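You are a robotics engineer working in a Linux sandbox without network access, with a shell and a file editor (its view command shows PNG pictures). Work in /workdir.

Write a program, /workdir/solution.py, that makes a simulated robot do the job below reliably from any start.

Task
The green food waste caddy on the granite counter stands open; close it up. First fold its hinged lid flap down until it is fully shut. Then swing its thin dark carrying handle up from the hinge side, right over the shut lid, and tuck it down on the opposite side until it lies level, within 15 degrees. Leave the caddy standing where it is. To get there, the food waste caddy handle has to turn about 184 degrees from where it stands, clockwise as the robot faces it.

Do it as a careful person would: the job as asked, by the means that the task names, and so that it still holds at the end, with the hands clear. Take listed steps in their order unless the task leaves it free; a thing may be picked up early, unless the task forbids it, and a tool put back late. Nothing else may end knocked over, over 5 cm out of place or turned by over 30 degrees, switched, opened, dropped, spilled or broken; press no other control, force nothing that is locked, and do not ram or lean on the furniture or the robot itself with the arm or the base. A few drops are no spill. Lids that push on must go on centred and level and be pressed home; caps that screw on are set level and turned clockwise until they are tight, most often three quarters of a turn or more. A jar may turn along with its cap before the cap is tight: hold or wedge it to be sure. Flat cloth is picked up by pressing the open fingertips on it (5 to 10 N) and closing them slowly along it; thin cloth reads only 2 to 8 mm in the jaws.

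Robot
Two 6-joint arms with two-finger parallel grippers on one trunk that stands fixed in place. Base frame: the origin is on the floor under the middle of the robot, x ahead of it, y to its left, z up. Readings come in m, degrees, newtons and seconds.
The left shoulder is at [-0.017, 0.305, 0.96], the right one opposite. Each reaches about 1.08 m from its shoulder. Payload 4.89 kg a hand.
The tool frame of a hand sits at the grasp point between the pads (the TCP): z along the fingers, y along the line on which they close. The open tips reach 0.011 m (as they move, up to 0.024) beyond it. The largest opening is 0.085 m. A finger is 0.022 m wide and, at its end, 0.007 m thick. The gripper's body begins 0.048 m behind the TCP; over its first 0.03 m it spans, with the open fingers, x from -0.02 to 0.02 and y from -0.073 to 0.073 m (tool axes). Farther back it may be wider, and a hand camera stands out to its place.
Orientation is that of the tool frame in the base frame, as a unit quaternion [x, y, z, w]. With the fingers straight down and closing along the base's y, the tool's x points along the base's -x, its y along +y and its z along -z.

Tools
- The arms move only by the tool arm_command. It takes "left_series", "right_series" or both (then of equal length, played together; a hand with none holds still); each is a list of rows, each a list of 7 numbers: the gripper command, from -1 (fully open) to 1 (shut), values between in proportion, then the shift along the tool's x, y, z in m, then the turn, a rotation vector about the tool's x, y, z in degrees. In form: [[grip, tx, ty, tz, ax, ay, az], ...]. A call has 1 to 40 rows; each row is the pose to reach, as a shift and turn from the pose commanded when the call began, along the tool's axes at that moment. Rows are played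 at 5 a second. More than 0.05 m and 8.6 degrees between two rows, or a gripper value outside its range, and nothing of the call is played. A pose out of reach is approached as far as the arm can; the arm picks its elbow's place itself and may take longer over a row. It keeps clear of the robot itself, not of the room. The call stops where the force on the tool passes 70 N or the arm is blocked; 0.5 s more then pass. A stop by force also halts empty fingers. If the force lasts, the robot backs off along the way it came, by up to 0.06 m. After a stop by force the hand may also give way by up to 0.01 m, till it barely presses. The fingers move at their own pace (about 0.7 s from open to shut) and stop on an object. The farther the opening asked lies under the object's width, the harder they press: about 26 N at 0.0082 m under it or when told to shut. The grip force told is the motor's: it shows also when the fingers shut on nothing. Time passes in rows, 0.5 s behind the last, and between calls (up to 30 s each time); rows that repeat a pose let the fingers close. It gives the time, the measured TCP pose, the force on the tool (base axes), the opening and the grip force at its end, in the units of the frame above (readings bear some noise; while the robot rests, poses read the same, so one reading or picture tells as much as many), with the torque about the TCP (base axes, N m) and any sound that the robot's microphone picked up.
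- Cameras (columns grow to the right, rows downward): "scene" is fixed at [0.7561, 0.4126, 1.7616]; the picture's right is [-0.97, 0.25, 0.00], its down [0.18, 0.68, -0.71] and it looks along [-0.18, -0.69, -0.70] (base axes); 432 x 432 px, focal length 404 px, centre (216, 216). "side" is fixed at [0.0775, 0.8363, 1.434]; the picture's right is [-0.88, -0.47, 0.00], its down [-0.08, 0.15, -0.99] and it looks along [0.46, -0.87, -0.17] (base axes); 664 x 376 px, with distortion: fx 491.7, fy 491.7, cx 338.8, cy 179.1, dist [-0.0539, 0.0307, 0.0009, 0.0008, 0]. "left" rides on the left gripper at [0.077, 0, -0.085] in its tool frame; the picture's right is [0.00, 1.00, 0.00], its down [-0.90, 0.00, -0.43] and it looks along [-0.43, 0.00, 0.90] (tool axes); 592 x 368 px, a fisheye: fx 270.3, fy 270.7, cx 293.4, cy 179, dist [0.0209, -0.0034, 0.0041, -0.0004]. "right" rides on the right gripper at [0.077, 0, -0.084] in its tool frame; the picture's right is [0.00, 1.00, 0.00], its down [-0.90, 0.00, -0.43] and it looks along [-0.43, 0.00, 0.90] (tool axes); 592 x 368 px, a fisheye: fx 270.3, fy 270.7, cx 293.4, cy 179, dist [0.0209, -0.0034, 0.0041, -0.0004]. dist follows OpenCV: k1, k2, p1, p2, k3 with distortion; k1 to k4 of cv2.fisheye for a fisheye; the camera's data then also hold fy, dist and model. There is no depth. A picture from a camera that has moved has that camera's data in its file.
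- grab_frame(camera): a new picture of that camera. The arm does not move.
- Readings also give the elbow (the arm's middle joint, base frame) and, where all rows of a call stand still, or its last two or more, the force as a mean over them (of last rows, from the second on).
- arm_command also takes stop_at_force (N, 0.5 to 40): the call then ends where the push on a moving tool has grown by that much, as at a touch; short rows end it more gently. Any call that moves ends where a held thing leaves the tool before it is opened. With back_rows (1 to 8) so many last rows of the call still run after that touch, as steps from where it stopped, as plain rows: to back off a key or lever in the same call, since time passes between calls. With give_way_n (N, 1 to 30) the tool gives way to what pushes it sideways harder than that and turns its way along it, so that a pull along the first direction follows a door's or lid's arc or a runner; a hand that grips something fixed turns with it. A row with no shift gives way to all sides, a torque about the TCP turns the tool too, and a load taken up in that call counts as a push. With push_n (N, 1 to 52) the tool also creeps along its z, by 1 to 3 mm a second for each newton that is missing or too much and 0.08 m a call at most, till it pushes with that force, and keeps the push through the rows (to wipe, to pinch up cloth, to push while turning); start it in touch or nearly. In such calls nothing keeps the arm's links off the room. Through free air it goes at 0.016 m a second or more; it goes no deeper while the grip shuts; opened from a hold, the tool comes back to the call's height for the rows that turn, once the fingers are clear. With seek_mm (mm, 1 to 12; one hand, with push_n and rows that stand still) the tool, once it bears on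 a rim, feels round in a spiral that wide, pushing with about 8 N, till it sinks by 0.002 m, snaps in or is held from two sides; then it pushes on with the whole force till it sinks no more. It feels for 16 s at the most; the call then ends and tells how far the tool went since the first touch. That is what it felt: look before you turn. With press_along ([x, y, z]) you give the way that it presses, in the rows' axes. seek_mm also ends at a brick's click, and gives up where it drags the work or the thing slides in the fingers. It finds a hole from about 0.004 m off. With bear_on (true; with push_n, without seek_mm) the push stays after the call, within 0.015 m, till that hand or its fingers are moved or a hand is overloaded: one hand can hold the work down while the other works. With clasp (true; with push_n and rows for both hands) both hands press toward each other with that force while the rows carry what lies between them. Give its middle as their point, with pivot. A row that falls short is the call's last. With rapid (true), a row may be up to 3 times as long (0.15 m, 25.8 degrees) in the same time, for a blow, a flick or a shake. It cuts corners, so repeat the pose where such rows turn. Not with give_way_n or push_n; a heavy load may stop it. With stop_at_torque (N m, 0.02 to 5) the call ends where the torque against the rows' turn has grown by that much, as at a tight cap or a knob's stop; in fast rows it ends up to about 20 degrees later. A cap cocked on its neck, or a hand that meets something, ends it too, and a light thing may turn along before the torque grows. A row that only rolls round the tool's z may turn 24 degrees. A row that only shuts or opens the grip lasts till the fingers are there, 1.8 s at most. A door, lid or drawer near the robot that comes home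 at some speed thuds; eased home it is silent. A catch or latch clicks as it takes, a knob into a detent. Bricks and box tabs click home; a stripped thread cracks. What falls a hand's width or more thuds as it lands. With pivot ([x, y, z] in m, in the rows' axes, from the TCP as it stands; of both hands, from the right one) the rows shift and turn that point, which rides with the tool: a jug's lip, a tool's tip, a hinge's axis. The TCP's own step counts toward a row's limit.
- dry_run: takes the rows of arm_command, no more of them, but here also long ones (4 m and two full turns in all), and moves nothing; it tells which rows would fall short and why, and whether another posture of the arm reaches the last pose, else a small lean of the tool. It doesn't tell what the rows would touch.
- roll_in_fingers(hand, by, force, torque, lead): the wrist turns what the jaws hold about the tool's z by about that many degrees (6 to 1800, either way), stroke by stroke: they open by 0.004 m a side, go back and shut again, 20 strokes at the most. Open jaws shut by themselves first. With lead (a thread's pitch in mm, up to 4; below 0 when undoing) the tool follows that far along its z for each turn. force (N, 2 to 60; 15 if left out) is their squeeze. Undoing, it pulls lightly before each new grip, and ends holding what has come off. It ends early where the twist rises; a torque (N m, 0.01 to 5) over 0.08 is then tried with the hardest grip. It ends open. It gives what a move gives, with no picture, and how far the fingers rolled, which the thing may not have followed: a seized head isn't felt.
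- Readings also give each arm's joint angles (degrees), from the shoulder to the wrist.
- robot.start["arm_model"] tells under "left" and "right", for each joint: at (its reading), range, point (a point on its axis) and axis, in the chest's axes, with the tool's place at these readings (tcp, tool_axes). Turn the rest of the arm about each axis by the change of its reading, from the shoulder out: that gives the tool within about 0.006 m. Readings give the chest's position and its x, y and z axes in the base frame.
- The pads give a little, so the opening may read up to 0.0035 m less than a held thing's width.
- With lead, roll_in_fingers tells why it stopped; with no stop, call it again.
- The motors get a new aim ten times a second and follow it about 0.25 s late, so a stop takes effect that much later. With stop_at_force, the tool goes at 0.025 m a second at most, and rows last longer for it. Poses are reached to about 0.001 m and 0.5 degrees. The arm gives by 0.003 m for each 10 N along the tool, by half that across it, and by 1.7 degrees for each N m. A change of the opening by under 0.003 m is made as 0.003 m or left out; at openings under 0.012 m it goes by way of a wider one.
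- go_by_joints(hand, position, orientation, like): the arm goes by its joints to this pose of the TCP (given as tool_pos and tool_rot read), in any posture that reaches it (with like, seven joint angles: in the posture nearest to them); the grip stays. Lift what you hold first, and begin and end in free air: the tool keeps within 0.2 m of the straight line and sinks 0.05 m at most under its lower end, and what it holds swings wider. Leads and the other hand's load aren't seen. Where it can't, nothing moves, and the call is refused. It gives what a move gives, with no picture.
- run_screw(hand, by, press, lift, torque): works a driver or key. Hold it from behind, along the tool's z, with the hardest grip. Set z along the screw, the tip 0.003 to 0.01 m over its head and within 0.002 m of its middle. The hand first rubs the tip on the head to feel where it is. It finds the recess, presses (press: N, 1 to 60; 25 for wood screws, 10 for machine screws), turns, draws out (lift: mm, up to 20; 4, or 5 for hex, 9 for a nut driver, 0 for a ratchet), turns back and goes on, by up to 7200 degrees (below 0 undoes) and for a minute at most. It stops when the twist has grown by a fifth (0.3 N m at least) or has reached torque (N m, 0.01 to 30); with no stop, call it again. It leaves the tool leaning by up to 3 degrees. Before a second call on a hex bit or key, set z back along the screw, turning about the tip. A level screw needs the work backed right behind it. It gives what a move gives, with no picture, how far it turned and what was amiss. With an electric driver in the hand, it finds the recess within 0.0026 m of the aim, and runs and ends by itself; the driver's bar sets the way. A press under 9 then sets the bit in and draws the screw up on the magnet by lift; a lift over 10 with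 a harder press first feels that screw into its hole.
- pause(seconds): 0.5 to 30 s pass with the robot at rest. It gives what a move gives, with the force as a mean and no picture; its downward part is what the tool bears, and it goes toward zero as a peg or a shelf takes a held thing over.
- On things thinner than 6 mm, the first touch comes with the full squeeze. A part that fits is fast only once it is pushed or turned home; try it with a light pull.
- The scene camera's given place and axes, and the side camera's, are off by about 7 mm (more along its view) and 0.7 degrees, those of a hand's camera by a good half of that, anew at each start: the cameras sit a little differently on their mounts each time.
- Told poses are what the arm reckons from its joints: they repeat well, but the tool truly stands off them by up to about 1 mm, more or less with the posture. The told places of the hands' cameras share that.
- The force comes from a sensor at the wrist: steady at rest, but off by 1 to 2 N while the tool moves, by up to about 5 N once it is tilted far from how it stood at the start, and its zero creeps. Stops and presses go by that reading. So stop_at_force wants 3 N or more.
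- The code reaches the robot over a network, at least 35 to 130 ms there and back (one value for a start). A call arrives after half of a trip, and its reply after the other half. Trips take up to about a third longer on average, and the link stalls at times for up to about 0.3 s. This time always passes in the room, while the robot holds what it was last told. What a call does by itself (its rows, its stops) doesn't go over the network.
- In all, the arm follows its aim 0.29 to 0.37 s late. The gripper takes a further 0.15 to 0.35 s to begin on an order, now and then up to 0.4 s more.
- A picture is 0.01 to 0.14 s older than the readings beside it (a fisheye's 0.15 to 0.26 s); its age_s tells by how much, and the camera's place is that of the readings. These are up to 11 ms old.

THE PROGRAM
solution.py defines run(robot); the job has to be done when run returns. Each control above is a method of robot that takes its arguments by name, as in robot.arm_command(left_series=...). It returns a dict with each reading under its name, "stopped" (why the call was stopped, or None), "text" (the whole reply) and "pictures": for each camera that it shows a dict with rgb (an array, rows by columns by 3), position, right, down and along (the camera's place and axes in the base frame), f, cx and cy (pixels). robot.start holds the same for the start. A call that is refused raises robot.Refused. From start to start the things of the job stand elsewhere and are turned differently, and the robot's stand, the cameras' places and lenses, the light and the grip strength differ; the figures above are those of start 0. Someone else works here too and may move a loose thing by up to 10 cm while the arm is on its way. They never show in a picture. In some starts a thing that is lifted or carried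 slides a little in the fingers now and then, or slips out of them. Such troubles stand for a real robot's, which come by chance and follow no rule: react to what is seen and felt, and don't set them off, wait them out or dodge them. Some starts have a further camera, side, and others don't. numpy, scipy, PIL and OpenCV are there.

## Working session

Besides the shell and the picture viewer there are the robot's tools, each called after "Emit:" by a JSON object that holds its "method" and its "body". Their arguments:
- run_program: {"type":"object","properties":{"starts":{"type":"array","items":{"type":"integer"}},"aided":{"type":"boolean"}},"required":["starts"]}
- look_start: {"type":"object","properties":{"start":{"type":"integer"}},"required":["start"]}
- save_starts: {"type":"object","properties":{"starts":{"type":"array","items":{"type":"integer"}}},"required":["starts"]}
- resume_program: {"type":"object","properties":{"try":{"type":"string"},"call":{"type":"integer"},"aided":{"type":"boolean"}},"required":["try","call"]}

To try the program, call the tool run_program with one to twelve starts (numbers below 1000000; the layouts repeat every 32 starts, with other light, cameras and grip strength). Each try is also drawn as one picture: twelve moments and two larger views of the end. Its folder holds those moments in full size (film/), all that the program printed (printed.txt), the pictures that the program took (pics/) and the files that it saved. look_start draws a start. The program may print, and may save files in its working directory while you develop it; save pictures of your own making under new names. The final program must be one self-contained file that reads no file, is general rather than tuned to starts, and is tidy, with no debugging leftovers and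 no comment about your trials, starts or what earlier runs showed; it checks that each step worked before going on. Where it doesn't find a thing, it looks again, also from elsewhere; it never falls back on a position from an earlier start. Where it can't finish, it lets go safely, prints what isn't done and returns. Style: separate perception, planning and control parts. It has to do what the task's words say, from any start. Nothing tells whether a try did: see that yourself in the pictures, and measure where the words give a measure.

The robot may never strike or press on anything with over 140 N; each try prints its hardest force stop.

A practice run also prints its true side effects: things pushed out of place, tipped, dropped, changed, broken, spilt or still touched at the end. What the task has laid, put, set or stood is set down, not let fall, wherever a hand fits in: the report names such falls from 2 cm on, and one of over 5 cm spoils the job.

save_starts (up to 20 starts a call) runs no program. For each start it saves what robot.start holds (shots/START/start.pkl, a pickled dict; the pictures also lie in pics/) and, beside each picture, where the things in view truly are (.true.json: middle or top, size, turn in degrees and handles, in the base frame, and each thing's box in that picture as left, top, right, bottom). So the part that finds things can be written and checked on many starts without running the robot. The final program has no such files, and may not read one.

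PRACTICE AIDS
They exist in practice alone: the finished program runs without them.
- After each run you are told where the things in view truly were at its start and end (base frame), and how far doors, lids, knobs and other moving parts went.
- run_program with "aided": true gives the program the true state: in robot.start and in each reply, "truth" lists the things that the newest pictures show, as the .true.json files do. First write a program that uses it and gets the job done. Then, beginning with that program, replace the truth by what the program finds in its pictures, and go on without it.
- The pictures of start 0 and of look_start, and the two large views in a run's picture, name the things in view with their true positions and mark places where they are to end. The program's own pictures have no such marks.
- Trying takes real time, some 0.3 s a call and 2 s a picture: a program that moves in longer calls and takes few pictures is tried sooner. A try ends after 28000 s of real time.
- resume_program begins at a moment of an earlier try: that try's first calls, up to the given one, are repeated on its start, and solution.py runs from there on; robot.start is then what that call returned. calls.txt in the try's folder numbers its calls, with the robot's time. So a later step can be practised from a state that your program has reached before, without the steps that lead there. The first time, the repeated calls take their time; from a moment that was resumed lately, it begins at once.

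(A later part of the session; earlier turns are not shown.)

View /tmp/m.png

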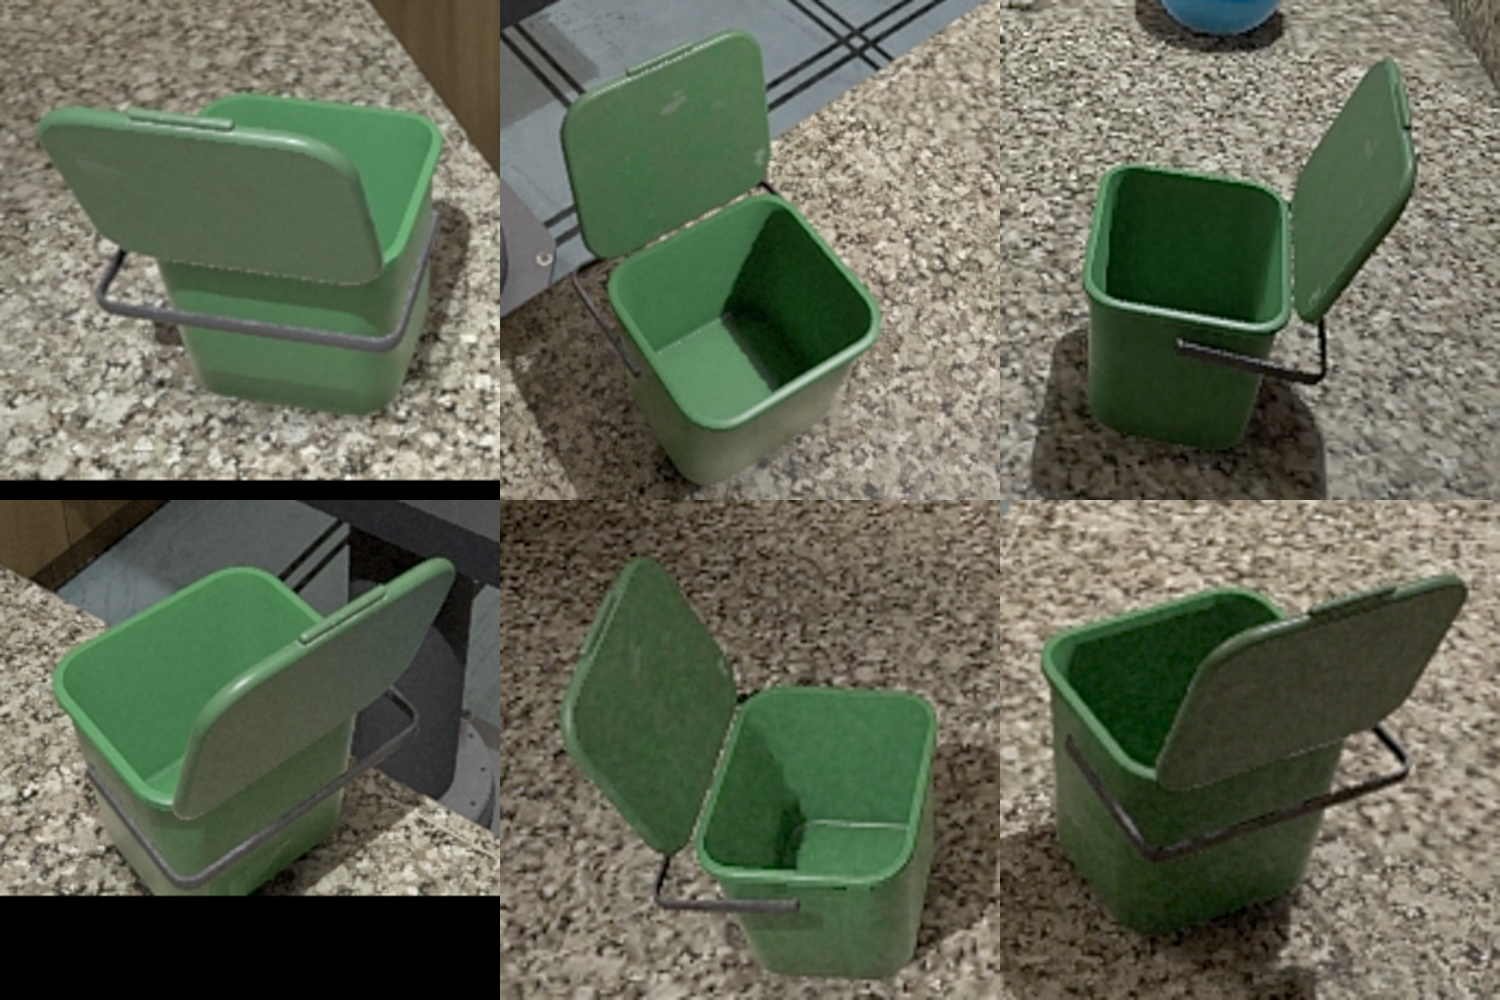

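View /tmp/m2.png

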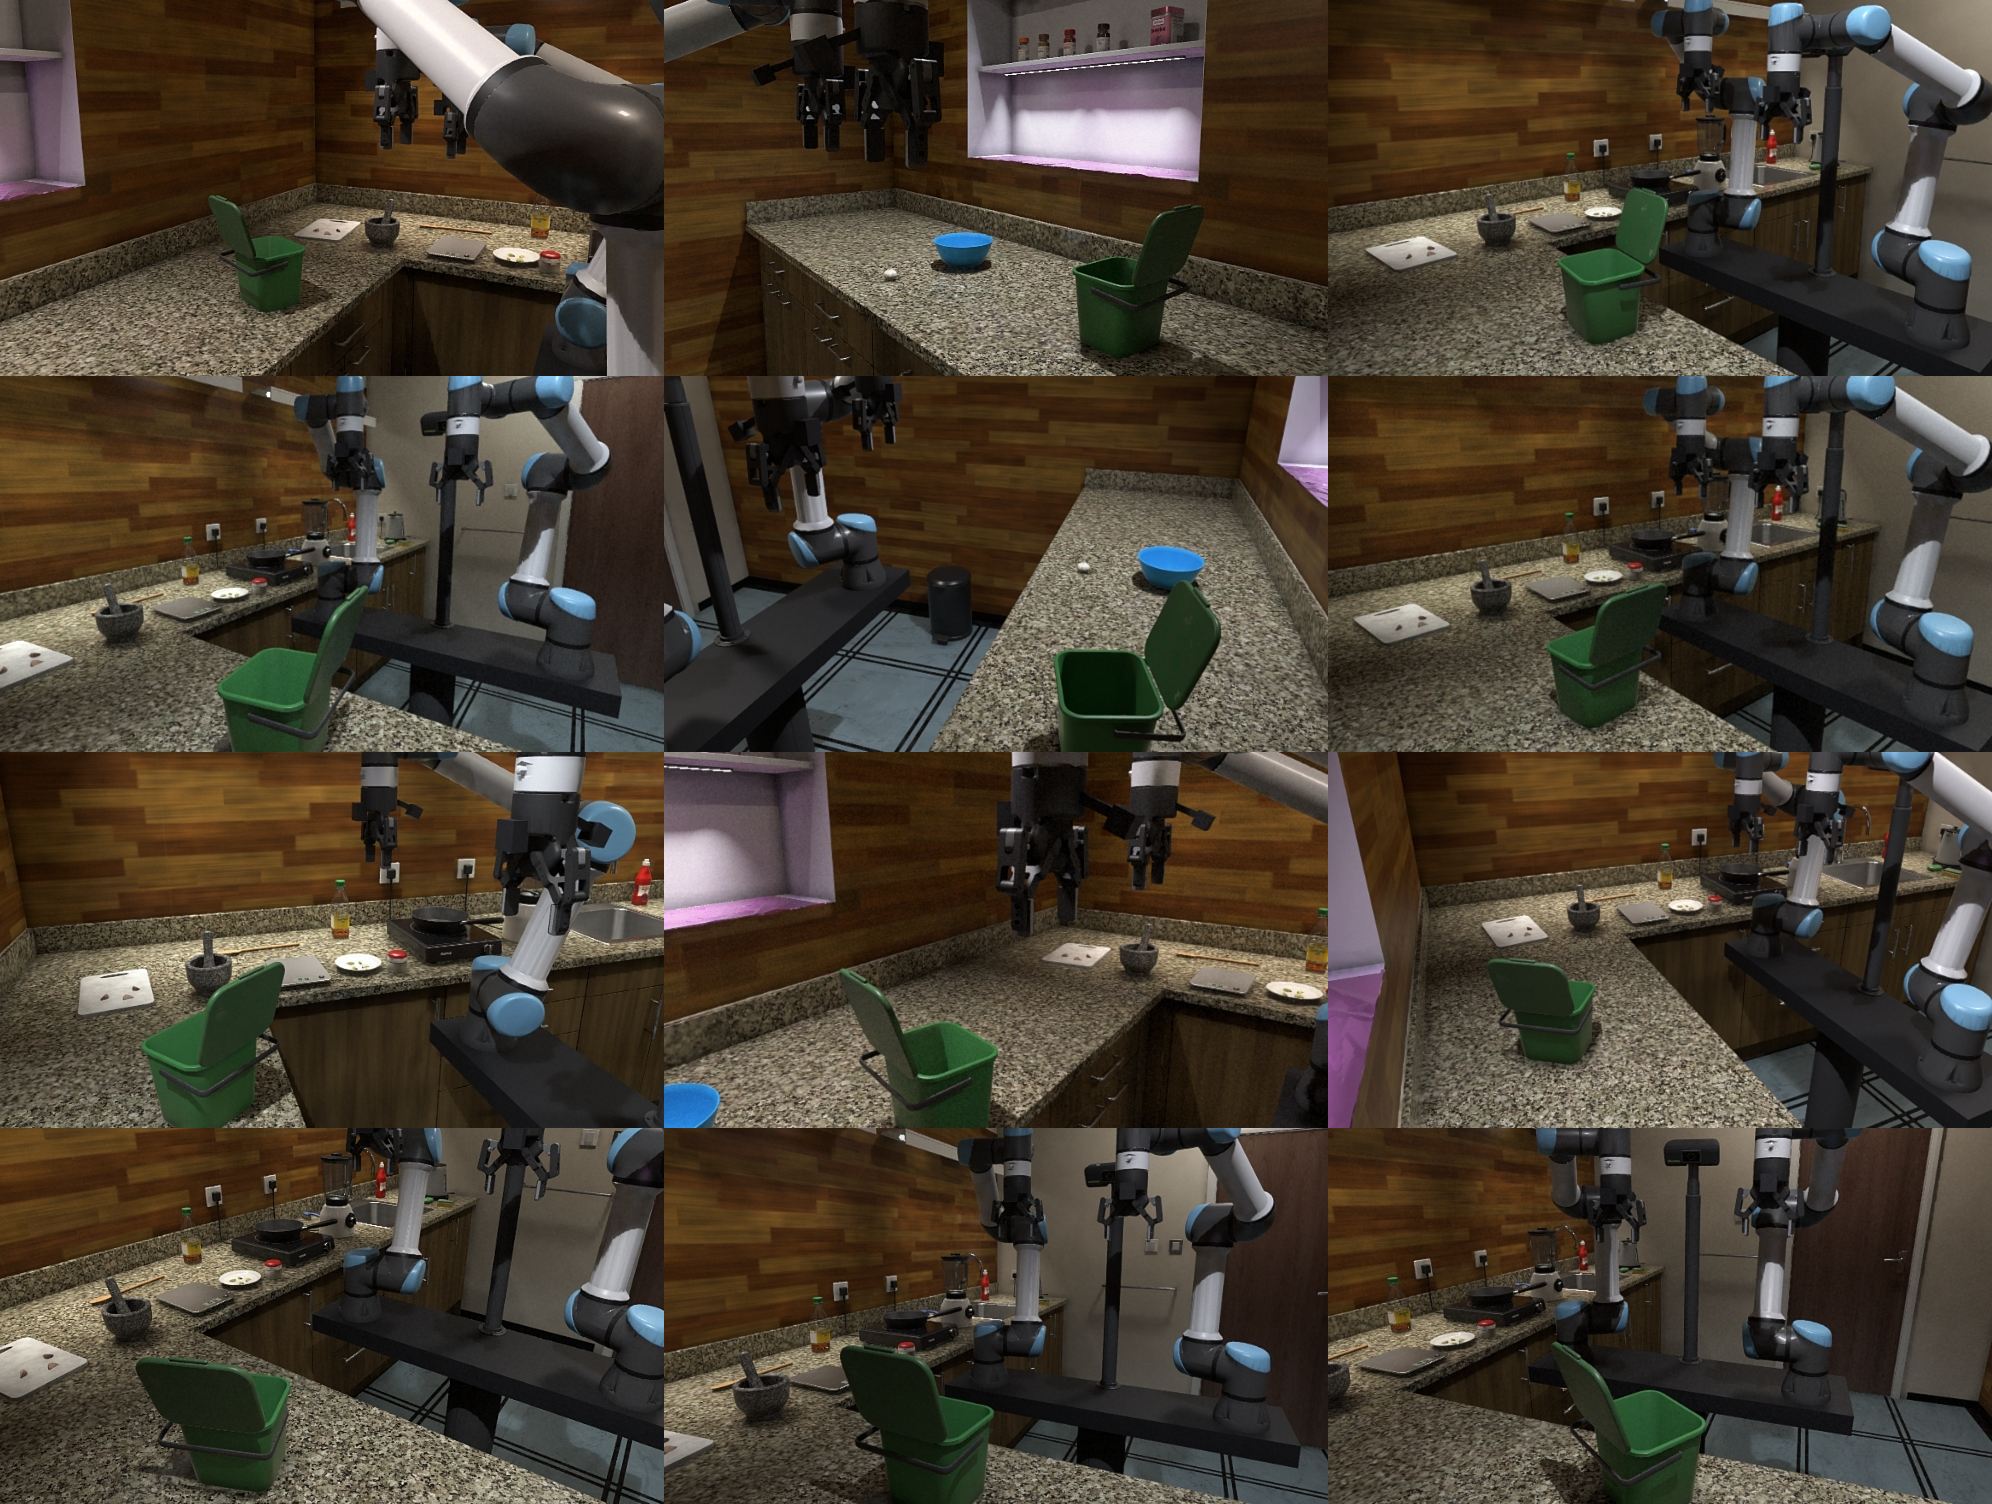

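Emit:
{"method": "save_starts", "body": {"starts": [16,17,18,19,20,21,22,23,24,25,26,27,28,29,30,31]}}

```text
shots/16: start.pkl, pics/000_scene.true.json, pics/000_right.true.json, pics/000_left.true.json, pics/000_side.true.json
shots/17: start.pkl, pics/000_scene.true.json, pics/000_right.true.json, pics/000_left.true.json, pics/000_side.true.json
shots/18: start.pkl, pics/000_scene.true.json, pics/000_right.true.json, pics/000_left.true.json, pics/000_side.true.json
shots/19: start.pkl, pics/000_scene.true.json, pics/000_right.true.json, pics/000_left.true.json, pics/000_side.true.json
shots/20: start.pkl, pics/000_scene.true.json, pics/000_right.true.json, pics/000_left.true.json, pics/000_side.true.json
shots/21: start.pkl, pics/000_scene.true.json, pics/000_right.true.json, pics/000_left.true.json, pics/000_side.true.json
shots/22: start.pkl, pics/000_scene.true.json, pics/000_right.true.json, pics/000_left.true.json, pics/000_side.true.json
shots/23: start.pkl, pics/000_scene.true.json, pics/000_right.true.json, pics/000_left.true.json, pics/000_side.true.json
shots/24: start.pkl, pics/000_scene.true.json, pics/000_right.true.json, pics/000_left.true.json, pics/000_side.true.json
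shots/25: start.pkl, pics/000_scene.true.json, pics/000_right.true.json, pics/000_left.true.json, pics/000_side.true.json
shots/26: start.pkl, pics/000_scene.true.json, pics/000_right.true.json, pics/000_left.true.json, pics/000_side.true.json
shots/27: start.pkl, pics/000_scene.true.json, pics/000_right.true.json, pics/000_left.true.json, pics/000_side.true.json
shots/28: start.pkl, pics/000_scene.true.json, pics/000_right.true.json, pics/000_left.true.json, pics/000_side.true.json
shots/29: start.pkl, pics/000_scene.true.json, pics/000_right.true.json, pics/000_left.true.json, pics/000_side.true.json
shots/30: start.pkl, pics/000_scene.true.json, pics/000_right.true.json, pics/000_left.true.json, pics/000_side.true.json
shots/31: start.pkl, pics/000_scene.true.json, pics/000_right.true.json, pics/000_left.true.json, pics/000_side.true.json
```

```bash
cd /workdir; mkdir -p dev; cat > dev/common.py <<'E'
import pickle,json,glob,numpy as np
def load(s):
    d=pickle.load(open(f'/workdir/shots/{s}/start.pkl','rb'))
    th={}
    for f in glob.glob(f'/workdir/shots/{s}/pics/*.true.json'):
        for t in json.load(open(f))['things']: th[t['name']]=t
    return d,th
def truth(th):
    h=th['food waste caddy handle']; l=th['food waste caddy lid']
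    c=np.array(h['pivot']); 
    f=3*(c-np.array(l['handles'][0]))+2*(c-np.array(h['handles'][0]))
    a=h['axis']; f2=np.array([a[1],-a[0]]); 
    if f2@f[:2]<0: f2=-f2
    f=f[:2]/np.linalg.norm(f[:2])+f2/np.linalg.norm(f2)
    return c[0],c[1],np.degrees(np.arctan2(f[1],f[0]))
E
cd dev; python3 - <<'E'
from common import *
from PIL import Image
for s in range(32):
    d,th=load(s)
    x,y,yaw=truth(th)
    print(s,x,y,round(yaw),list(d['pictures']),th['food waste caddy lid']['now'],th['food waste caddy handle']['now'],th['food waste caddy handle']['pivot'][2],[ (k,v.get('size'),v.get('centre')) for k,v in th.items() if 'handle' not in k and 'lid' not in k], d['left_joint angles'])
W=Image.new('RGB',(432*4,432*4))
for s in range(16):
    d,_=load(s+16)
    W.paste(Image.fromarray(d['pictures']['scene']['rgb']).resize((432,432)),(432*(s%4),432*(s//4)))
W.save('/tmp/m.png')
E
```

```text
0 0.83 -0.177 -113 ['scene', 'right', 'left', 'side'] 108.0 -94.0 1.008 [] [33.7, 6.8, 0.0, 50.8, 57.6, 90.0, 33.7]
1 0.912 -0.067 89 ['scene', 'right', 'left', 'side'] 108.0 -94.0 1.008 [] [26.8, -5.9, 0.0, 72.5, 66.6, 90.0, 26.8]
2 0.755 -0.041 -7 ['scene', 'right', 'left', 'side'] 108.0 -94.0 1.008 [] [24.0, -9.1, 0.0, 75.2, 66.1, 89.8, 24.0]
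3 0.857 0.022 -77 ['scene', 'right', 'left', 'side'] 108.0 -94.0 1.008 [] [21.4, -12.1, 0.0, 77.4, 65.4, 90.0, 21.4]
4 0.907 -0.204 -164 ['scene', 'right', 'left', 'side'] 108.0 -94.0 1.008 [] [31.1, 1.8, 0.0, 59.6, 61.3, 90.0, 31.1]
5 0.751 -0.012 -84 ['scene', 'right', 'left', 'side'] 108.0 -94.0 1.008 [] [24.4, -8.7, 0.0, 74.8, 66.2, 90.0, 24.4]
6 0.79 -0.228 -50 ['scene', 'right', 'left', 'side'] 108.0 -94.0 1.008 [] [29.7, -2.3, 0.0, 69.2, 66.9, 90.0, 29.7]
7 0.628 0.2 -106 ['scene', 'right', 'left', 'side'] 108.0 -94.0 1.008 [('food waste caddy', [0.173, 0.152, 0.15], [0.628, 0.2, 0.955])] [-3.2, -20.7, 0.0, 83.2, 62.5, 90.0, -3.2]
8 0.971 0.026 -125 ['scene', 'right', 'left', 'side'] 108.0 -94.0 1.008 [] [22.1, -8.8, 0.0, 68.5, 59.7, 90.0, 22.1]
9 0.874 -0.144 -154 ['scene', 'right', 'left', 'side'] 108.0 -94.0 1.008 [] [25.1, -5.7, 0.0, 66.8, 61.1, 90.0, 25.2]
10 0.835 -0.128 178 ['scene', 'right', 'left', 'side'] 108.0 -94.0 1.008 [] [26.8, -3.1, 0.0, 63.3, 60.2, 90.0, 26.8]
11 0.721 0.142 146 ['scene', 'right', 'left', 'side'] 108.0 -94.0 1.008 [] [-1.6, -17.6, 0.0, 77.0, 59.4, 90.0, -1.5]
12 0.982 -0.123 -18 ['scene', 'right', 'left', 'side'] 108.0 -94.0 1.008 [] [27.3, -3.4, 0.0, 65.5, 62.1, 90.0, 27.3]
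13 0.813 -0.033 171 ['scene', 'right', 'left', 'side'] 108.0 -94.0 1.008 [] [22.5, -10.8, 0.0, 76.6, 65.7, 90.0, 22.5]
14 0.807 -0.123 134 ['scene', 'right', 'left', 'side'] 108.0 -94.0 1.008 [] [27.0, -1.9, 0.0, 60.0, 58.1, 90.0, 27.0]
15 0.717 -0.087 -128 ['scene', 'right', 'left', 'side'] 108.0 -94.0 1.008 [] [28.4, -3.9, 0.0, 70.7, 66.8, 89.9, 28.4]
16 0.945 0.088 -63 ['scene', 'right', 'left', 'side'] 108.0 -94.0 1.008 [] [20.2, -11.2, 0.0, 70.9, 59.7, 90.0, 20.2]
17 0.703 0.035 75 ['scene', 'right', 'left', 'side'] 108.0 -94.0 1.008 [] [6.4, -12.9, 0.0, 78.0, 65.3, 90.0, 6.3]
18 0.821 0.017 -164 ['scene', 'right', 'left', 'side'] 108.0 -94.0 1.008 [] [20.2, -12.2, 0.0, 74.1, 61.9, 90.0, 20.2]
19 0.634 0.005 161 ['scene', 'right', 'left', 'side'] 108.0 -94.0 1.008 [] [22.6, -10.7, 0.0, 76.5, 65.8, 90.0, 22.6]
20 0.799 0.082 155 ['scene', 'right', 'left', 'side'] 108.0 -94.0 1.008 [] [20.4, -13.2, 0.0, 78.4, 65.2, 90.0, 20.5]
21 0.777 -0.069 -166 ['scene', 'right', 'left', 'side'] 108.0 -94.0 1.008 [] [24.1, -9.0, 0.0, 75.2, 66.1, 90.0, 24.1]
22 0.897 -0.081 63 ['scene', 'right', 'left', 'side'] 108.0 -94.0 1.008 [] [27.8, -4.7, 0.0, 71.4, 66.7, 90.0, 27.7]
23 0.716 -0.337 103 ['scene', 'right', 'left', 'side'] 108.0 -94.0 1.008 [] [40.1, 11.2, 0.0, 54.4, 65.7, 90.0, 40.0]
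24 0.871 0.075 -83 ['scene', 'right', 'left', 'side'] 108.0 -94.0 1.008 [] [21.9, -8.5, 0.0, 67.1, 58.7, 90.0, 22.0]
25 0.705 0.034 151 ['scene', 'right', 'left', 'side'] 108.0 -94.0 1.008 [] [17.9, -15.9, 0.0, 80.3, 64.3, 90.0, 17.9]
26 0.767 0.072 -61 ['scene', 'right', 'left', 'side'] 108.0 -94.0 1.008 [] [-63.2, -16.6, 0.0, 80.7, 64.1, 90.2, -63.2]
27 0.763 -0.052 31 ['scene', 'right', 'left', 'side'] 108.0 -94.0 1.008 [] [26.2, -6.7, 0.0, 73.1, 66.4, 90.0, 26.0]
28 0.944 0.021 -80 ['scene', 'right', 'left', 'side'] 108.0 -94.0 1.008 [] [20.8, -12.8, 0.0, 78.1, 65.3, 89.9, 20.8]
29 0.976 -0.091 -21 ['scene', 'right', 'left', 'side'] 108.0 -94.0 1.008 [] [28.4, -2.7, 0.0, 66.3, 63.6, 90.0, 28.4]
30 1.01 -0.021 79 ['scene', 'right', 'left', 'side'] 108.0 -94.0 1.008 [] [23.5, -9.8, 0.0, 75.7, 66.0, 90.0, 23.5]
31 0.759 0.381 25 ['scene', 'right', 'left', 'side'] 108.0 -94.0 1.008 [] [-15.4, -24.0, 0.0, 74.6, 50.7, 90.0, -15.3]
```

View /tmp/m.png

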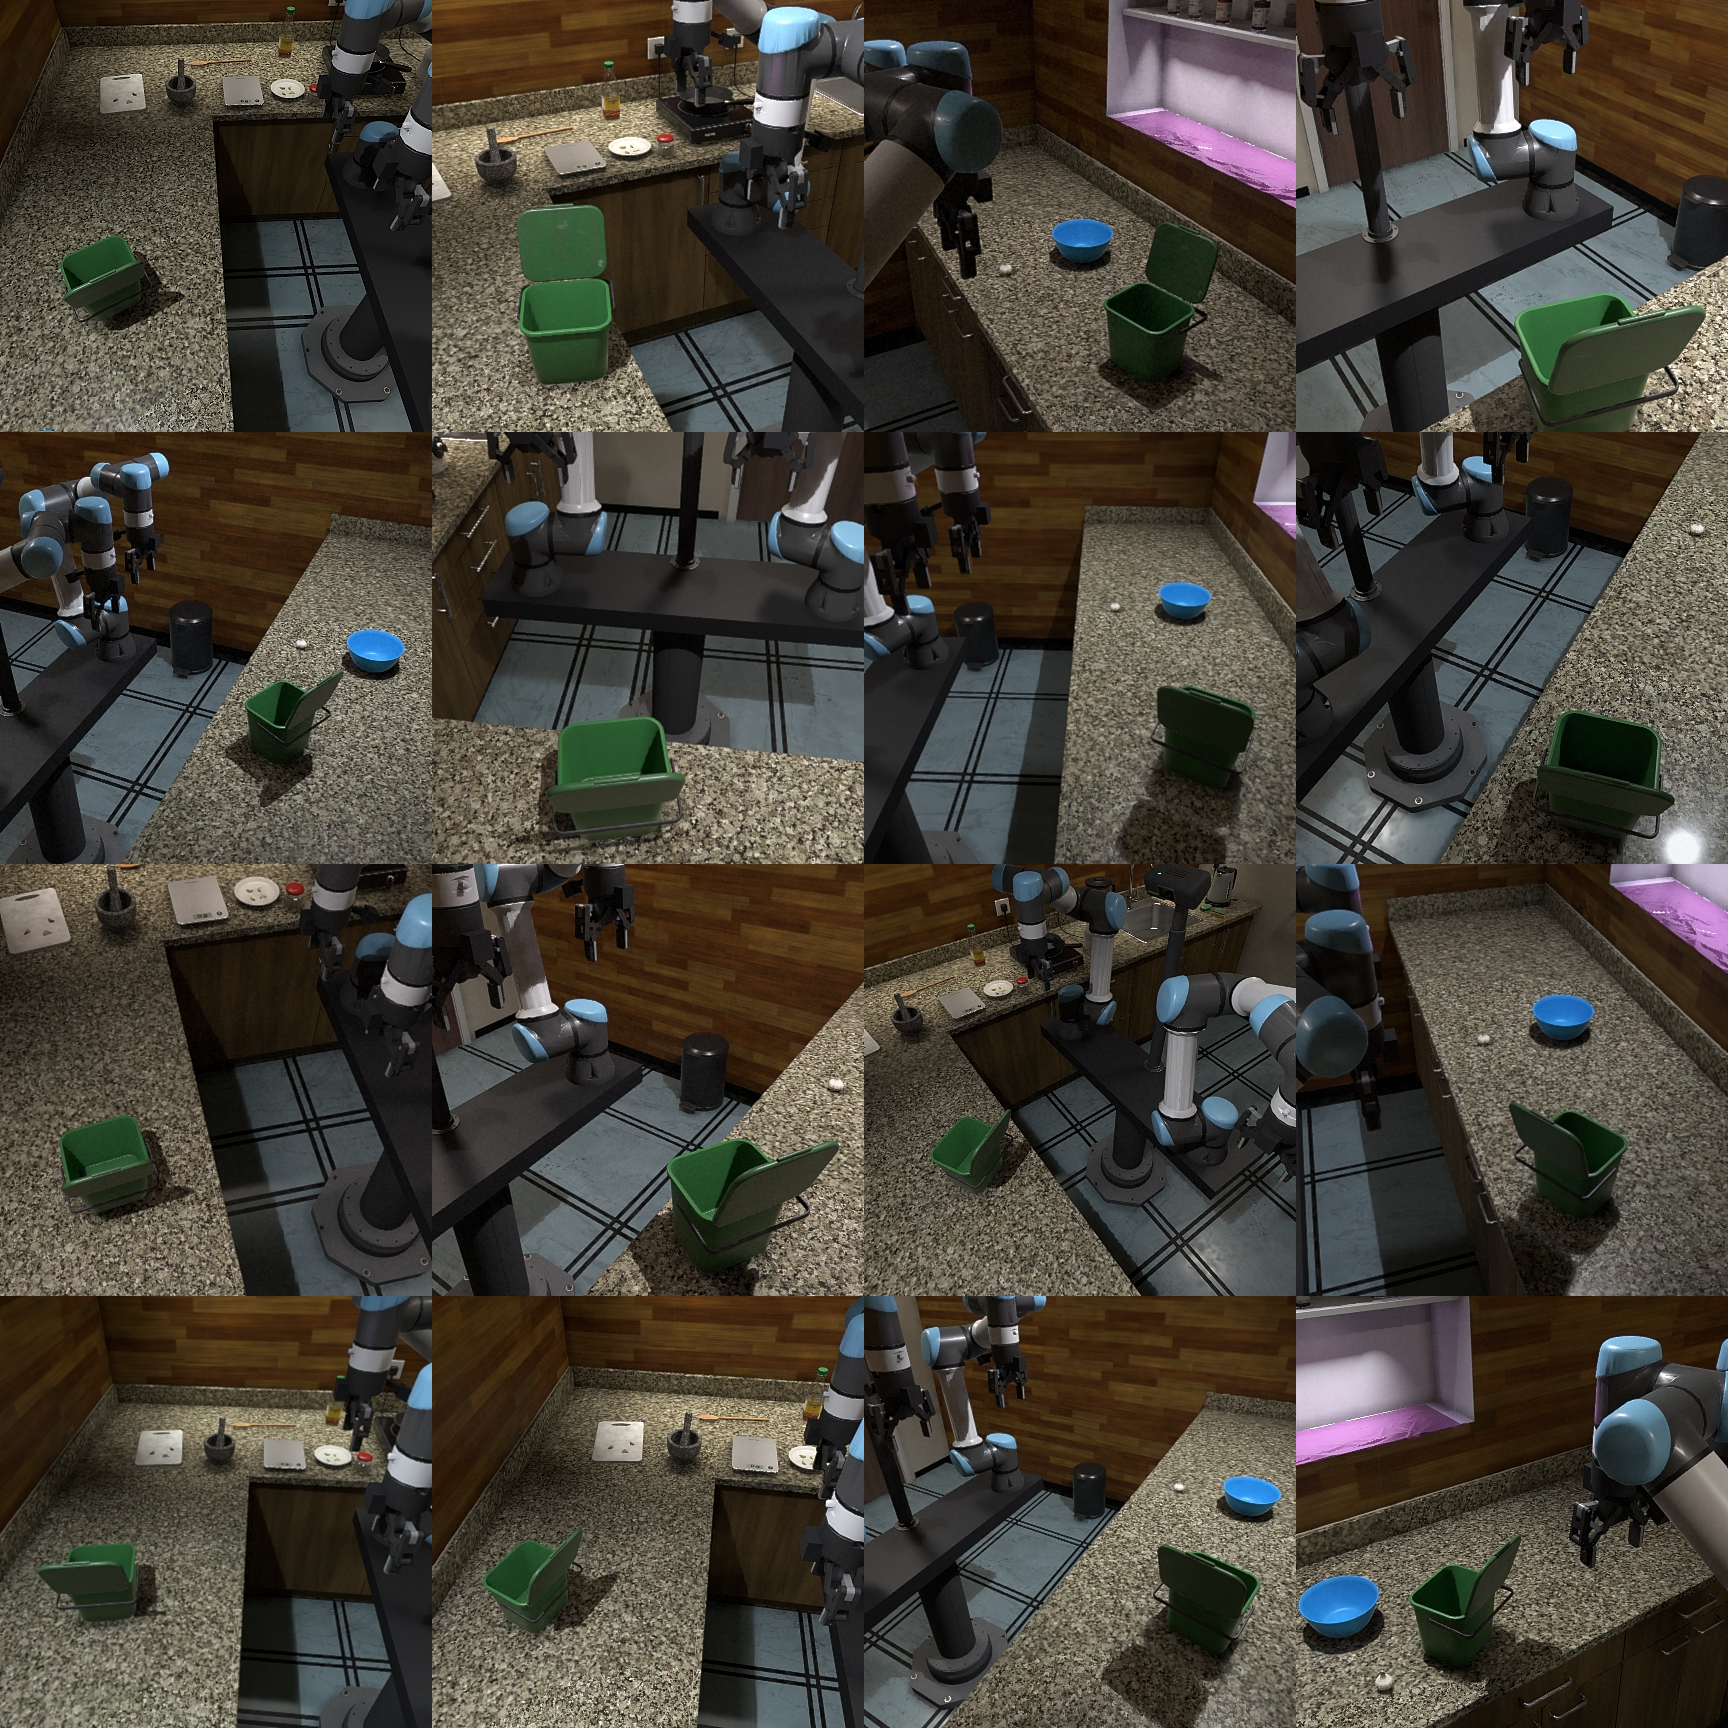

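```bash
cd /workdir; cat > dev/explib.py <<'E'
import pickle
import numpy as np
from scipy.spatial.transform import Rotation as Rot, Slerp

def unit(v):
    v=np.asarray(v,float); return v/np.linalg.norm(v)
def frame(z,y):
    z=unit(z); y=np.asarray(y,float); y=unit(y-z*(y@z)); return np.column_stack([np.cross(y,z),y,z])
class Hand:
    def __init__(s,robot,name):
        s.r=robot; s.n=name; s.last=robot.start; s.sync(); s.g=-1.0
    def sync(s):
        s.p=np.array(s.last[s.n+'_tool_pos'],float); s.R=Rot.from_quat(s.last[s.n+'_tool_rot']).as_matrix()
    def play(s,poses,step=0.03,ang=7,**kw):
        dense=[]; p,R,g=s.p,s.R,s.g
        for q in poses:
            p1,R1=q[0],q[1]; g1=q[2] if len(q)>2 else g
            rv=Rot.from_matrix(R.T@R1).as_rotvec()
            n=max(1,int(np.ceil(max(np.linalg.norm(p1-p)/step,np.degrees(np.linalg.norm(rv))/ang))))
            for i in range(1,n+1): dense.append((p+(p1-p)*i/n,R@Rot.from_rotvec(rv*i/n).as_matrix(),g1))
            p,R,g=p1,R1,g1
        for k in range(0,len(dense),40):
            ch=dense[k:k+40]
            rows=[[float(g)]+list(map(float,s.R.T@(p-s.p)))+list(map(float,Rot.from_matrix(s.R.T@R).as_rotvec(degrees=True))) for p,R,g in ch]
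            s.last=s.r.arm_command(**{s.n+'_series':rows},**kw)
            s.p,s.R,s.g=ch[-1]
            if s.last['stopped']:
                print('STOP',s.last['stopped']); s.sync(); break
        e=np.array(s.last[s.n+'_tool_pos'])-s.p
        if np.linalg.norm(e)>0.004: print('short',e)
        return s.last
def tr(rep):
    return {t['name'].replace('food waste ',''):t for t in rep.get('truth',[])}
def caddy(rep):
    t=tr(rep); h=t['caddy handle']; l=t['caddy lid']
    c=np.array(h['pivot']); f=c-np.array(l['pivot']); f[2]=0; f=unit(f)
    a=h['axis']; f2=unit([a[1],-a[0],0]); f2*=np.sign(f2@f); f=unit(f+f2)
    return np.array([c[0],c[1],0.88]),np.column_stack([f,np.cross([0,0,1],f),[0,0,1]])
def show(rep,hand,tag=''):
    t=tr(rep)
    print(tag,'t',rep['clock'],'F',rep[hand+'_force'],'open',rep[hand+'_opening'],{k:(v.get('now'),v.get('pivot',v.get('centre'))) for k,v in t.items()},[l for l in rep['text'].split('\n') if 'ound' in l or 'heard' in l])
E
cat dev/explib.py > solution.py; cat >> solution.py <<'E'

def run(robot):
    C,A=caddy(robot.start)
    W=lambda p:C+A@np.array(p,float)
    h=Hand(robot,'right')
    pics=[]
    def snap():
        r=robot.grab_frame(camera='right'); pics.append((r['pictures']['right'],r.get('truth'))); return r
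    cen=W([0,0,0.15])
    first=True
    for off,tilt in [((-0.2,0,0.2),(0.3,0,-1)),((-0.25,0.0,0.05),(1,0,-1.2)),((-0.1,-0.2,0.12),(0.2,0.8,-1)),((0,0,0.25),(-0.1,0,-1))]:
        z=unit(tilt); y=np.cross([0,0,1],[z[0],z[1],0]) if off[0]<0 else np.array([0,1.,0])
        R=frame(z,-y if off[0]<0 else y)
        if off[0]<0: R=frame(z,y)
        r=h.play([(cen+np.array(off),R)],step=0.045)
        if first: print(r['text']); print(r.keys(), r['pictures'].keys()); first=False
        r=snap()
    print(r['text'],r.keys())
    pickle.dump(pics,open('pics.pkl','wb'))
    # push the lid with shut fingers, tool vertical
    R=frame([0,0,-1],A[:,0]*np.sign(A[1,0]))
    hinge=np.array([-0.076,0,0.152])
    def lp(a,rad=0.12,off=0.022):
        a=np.radians(a); return W(hinge+rad*np.array([np.cos(a),0,np.sin(a)])+off*np.array([-np.sin(a),0,np.cos(a)]))
    p=lp(108,0.14,0.04)
    h.play([(p+[0,0,0.12],R,1),(p,R,1)])
    for a in [108,100,92,85,78,70,60,50,40,30,20,10]:
        r=h.play([(lp(a,0.14,0.028),R,1)],step=0.008); 
        if not r['pictures']: r=robot.grab_frame(camera='scene')
        show(r,'right',a)
    r=h.play([(h.p+[0,0,0.1],R,1)]); show(robot.grab_frame(camera='scene'),'right')
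E
```

```text
(no output)
```

Emit:
{"method": "run_program", "body": {"starts": [5], "aided": true}}

```text
start 5: the program crashed; ended at 15 s after 11 calls; force stops 0; side effects: caddy tipped; caddy was pushed out of place; picture: runs/003_start5/film.png
truly, at the start (base frame, m): food waste caddy lid middle [0.739, 0.091, 1.103], turned to 108.0 degrees (shut 0.0, open 108.0); food waste caddy handle middle [0.743, 0.062, 1.003], turned to -94.0 degrees (shut -94.0, open 94.0)
truly, at the end (base frame, m): food waste caddy lid middle [0.719, 0.243, 0.89], turned to 106.4 degrees (shut 0.0, open 108.0); food waste caddy handle middle [0.728, 0.169, 0.906], turned to -69.3 degrees (shut -94.0, open 94.0); food waste caddy middle [0.738, 0.077, 0.957], turned 6.0 degrees
truly, parts that move: food waste caddy lid turns from 0 (shut) to 108 (open) degrees: 108 at the start, 106.4 to 108 on the way, 106.4 at the end; food waste caddy handle turns from -94 (shut) to 94 (open) degrees: -94 at the start, -94 to -69.3 on the way, -69.3 at the end
clock: 2.3
left_tool_pos: [0.3638, 0.1352, 1.2968]
left_tool_rot: [0.0, 1.0, 0.0, 0.001]
left_force: [-0.1, 0.0, 0.0]
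left_moment: [0.01, -0.02, 0.0]
left_opening: 0.0851
left_grasp_force: 0.0
left_joint angles: [24.4, -8.7, 0.0, 74.8, 66.2, 90.0, 24.4]
left_elbow: [-0.0009, 0.4399, 1.3801]
right_tool_pos: [0.5507, -0.0115, 1.2298]
right_tool_rot: [0.0, 0.989, 0.0, 0.147]
right_force: [-0.3, -1.0, -0.5]
right_moment: [0.13, -0.06, 0.02]
right_opening: 0.0851
right_grasp_force: 0.1
right_joint angles: [31.0, 11.8, 0.0, 69.4, 95.8, 98.6, 29.9]
right_elbow: [0.1312, -0.3689, 1.3761]
right joints allow a turn about the tool's z of: [140.0, -200.0]
chest position: [0.0, -0.0001, 0.9601]
chest axes: [[1.0, 0.0001, 0.0001], [-0.0001, 1.0, 0.0001], [-0.0001, -0.0001, 1.0]]
dict_keys(['stopped', 'text', 'clock', 'left_tool_pos', 'left_tool_rot', 'left_force', 'left_moment', 'left_opening', 'left_grasp_force', 'left_joint angles', 'left_elbow', 'right_tool_pos', 'right_tool_rot', 'right_force', 'right_moment', 'right_opening', 'right_grasp_force', 'right_joint angles', 'right_elbow', "right joints allow a turn about the tool's z of", 'chest position', 'chest axes', 'truth', 'pictures']) dict_keys([])
short [-0.0232 -0.0455 -0.0294]
taken dict_keys(['stopped', 'text', 'taken', 'truth', 'pictures'])
short [-0.05024308 -0.04016483 -0.01598723]
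short [-0.04675314 -0.03982759 -0.01649544]
Traceback (most recent call last):
  File "solution.py", line 71, in run
    show(r,'right',a)
    ~~~~^^^^^^^^^^^^^
  File "solution.py", line 41, in show
    print(tag,'t',rep['clock'],'F',rep[hand+'_force'],'open',rep[hand+'_opening'],{k:(v.get('now'),v.get('pivot',v.get('centre'))) for k,v in t.items()},[l for l in rep['text'].split('\n') if 'ound' in l or 'heard' in l])
                  ~~~^^^^^^^^^
KeyError: 'clock'
```

View /workdir/runs/003_start5/film.png

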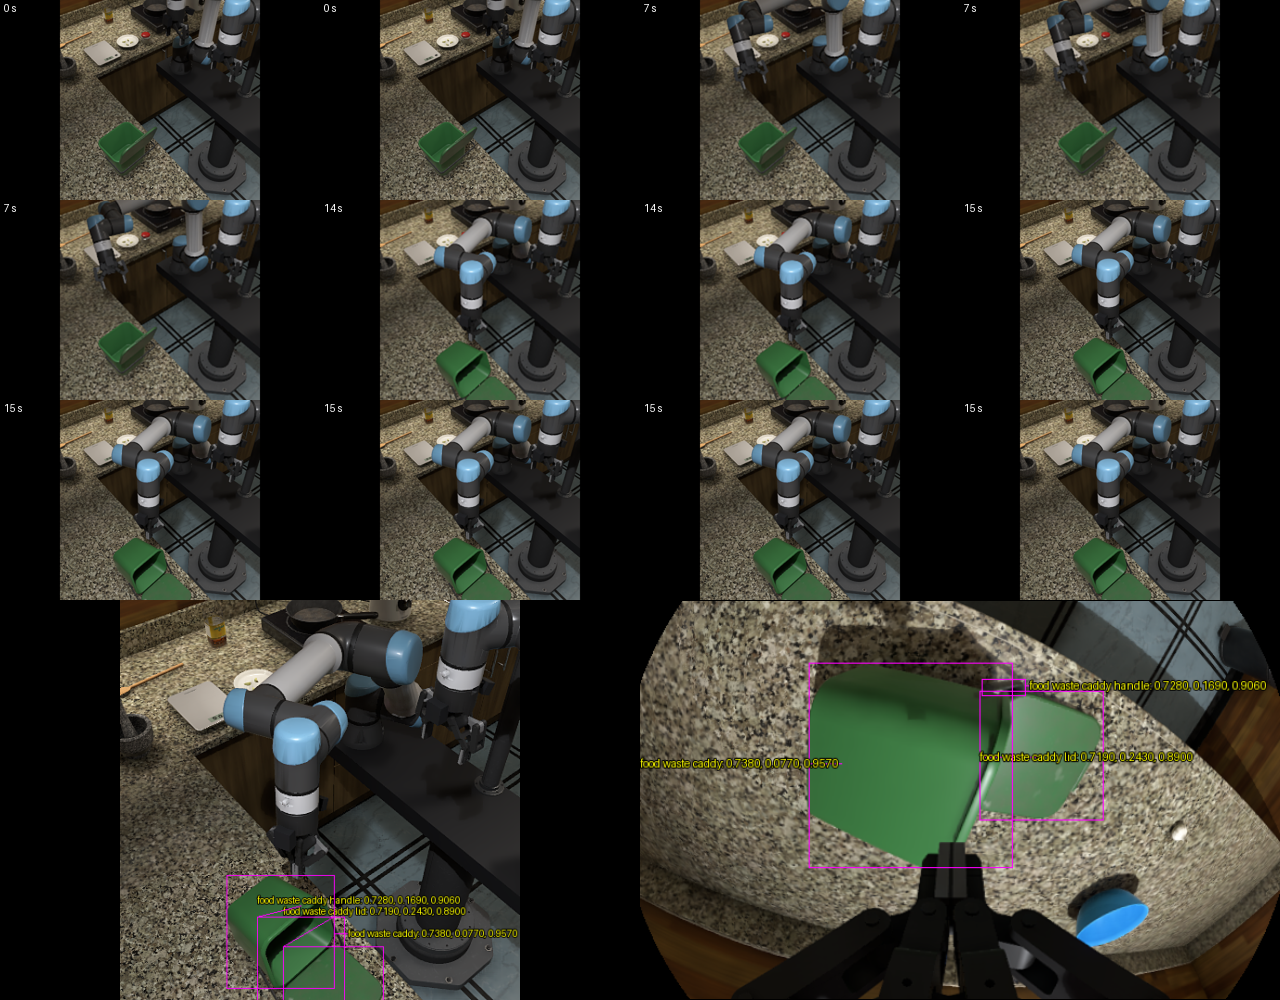

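```bash
cd /workdir/runs/003_start5; ls -R . ; cat calls.txt | cut -c1-400
```

```text
.:
calls.txt
film
film.png
pics
pics.pkl
printed.txt
solution.py

./film:
00_0s.png
01_0s.png
02_7s.png
03_7s.png
04_7s.png
05_14s.png
06_14s.png
07_15s.png
08_15s.png
09_15s.png
10_15s.png
11_15s.png

./pics:
000_left.json
000_left.png
000_right.json
000_right.png
000_scene.json
000_scene.png
000_side.json
000_side.png
002_right.json
002_right.png
004_right.json
004_right.png
007_right.json
007_right.png
009_right.json
009_right.png
013_scene.json
013_scene.png
1 2.3 s arm_command
2 2.4 s grab_frame
3 4.1 s arm_command
4 4.2 s grab_frame
5 7.3 s arm_command
6 7.4 s grab_frame
7 10.4 s arm_command
8 10.6 s grab_frame
9 13.9 s arm_command
10 15.1 s arm_command
11 15.2 s grab_frame
```

```bash
cd /workdir/runs/003_start5; python3 - <<'E'
from PIL import Image
W=Image.new('RGB',(592*3,368*3))
for i,n in enumerate([2,4,7,9]):
    W.paste(Image.open(f'pics/00{n}_right.png').resize((888,552),Image.BICUBIC),(888*(i%2),552*(i//2)))
W.save('/tmp/m.png')
E
```

```text
(no output)
```

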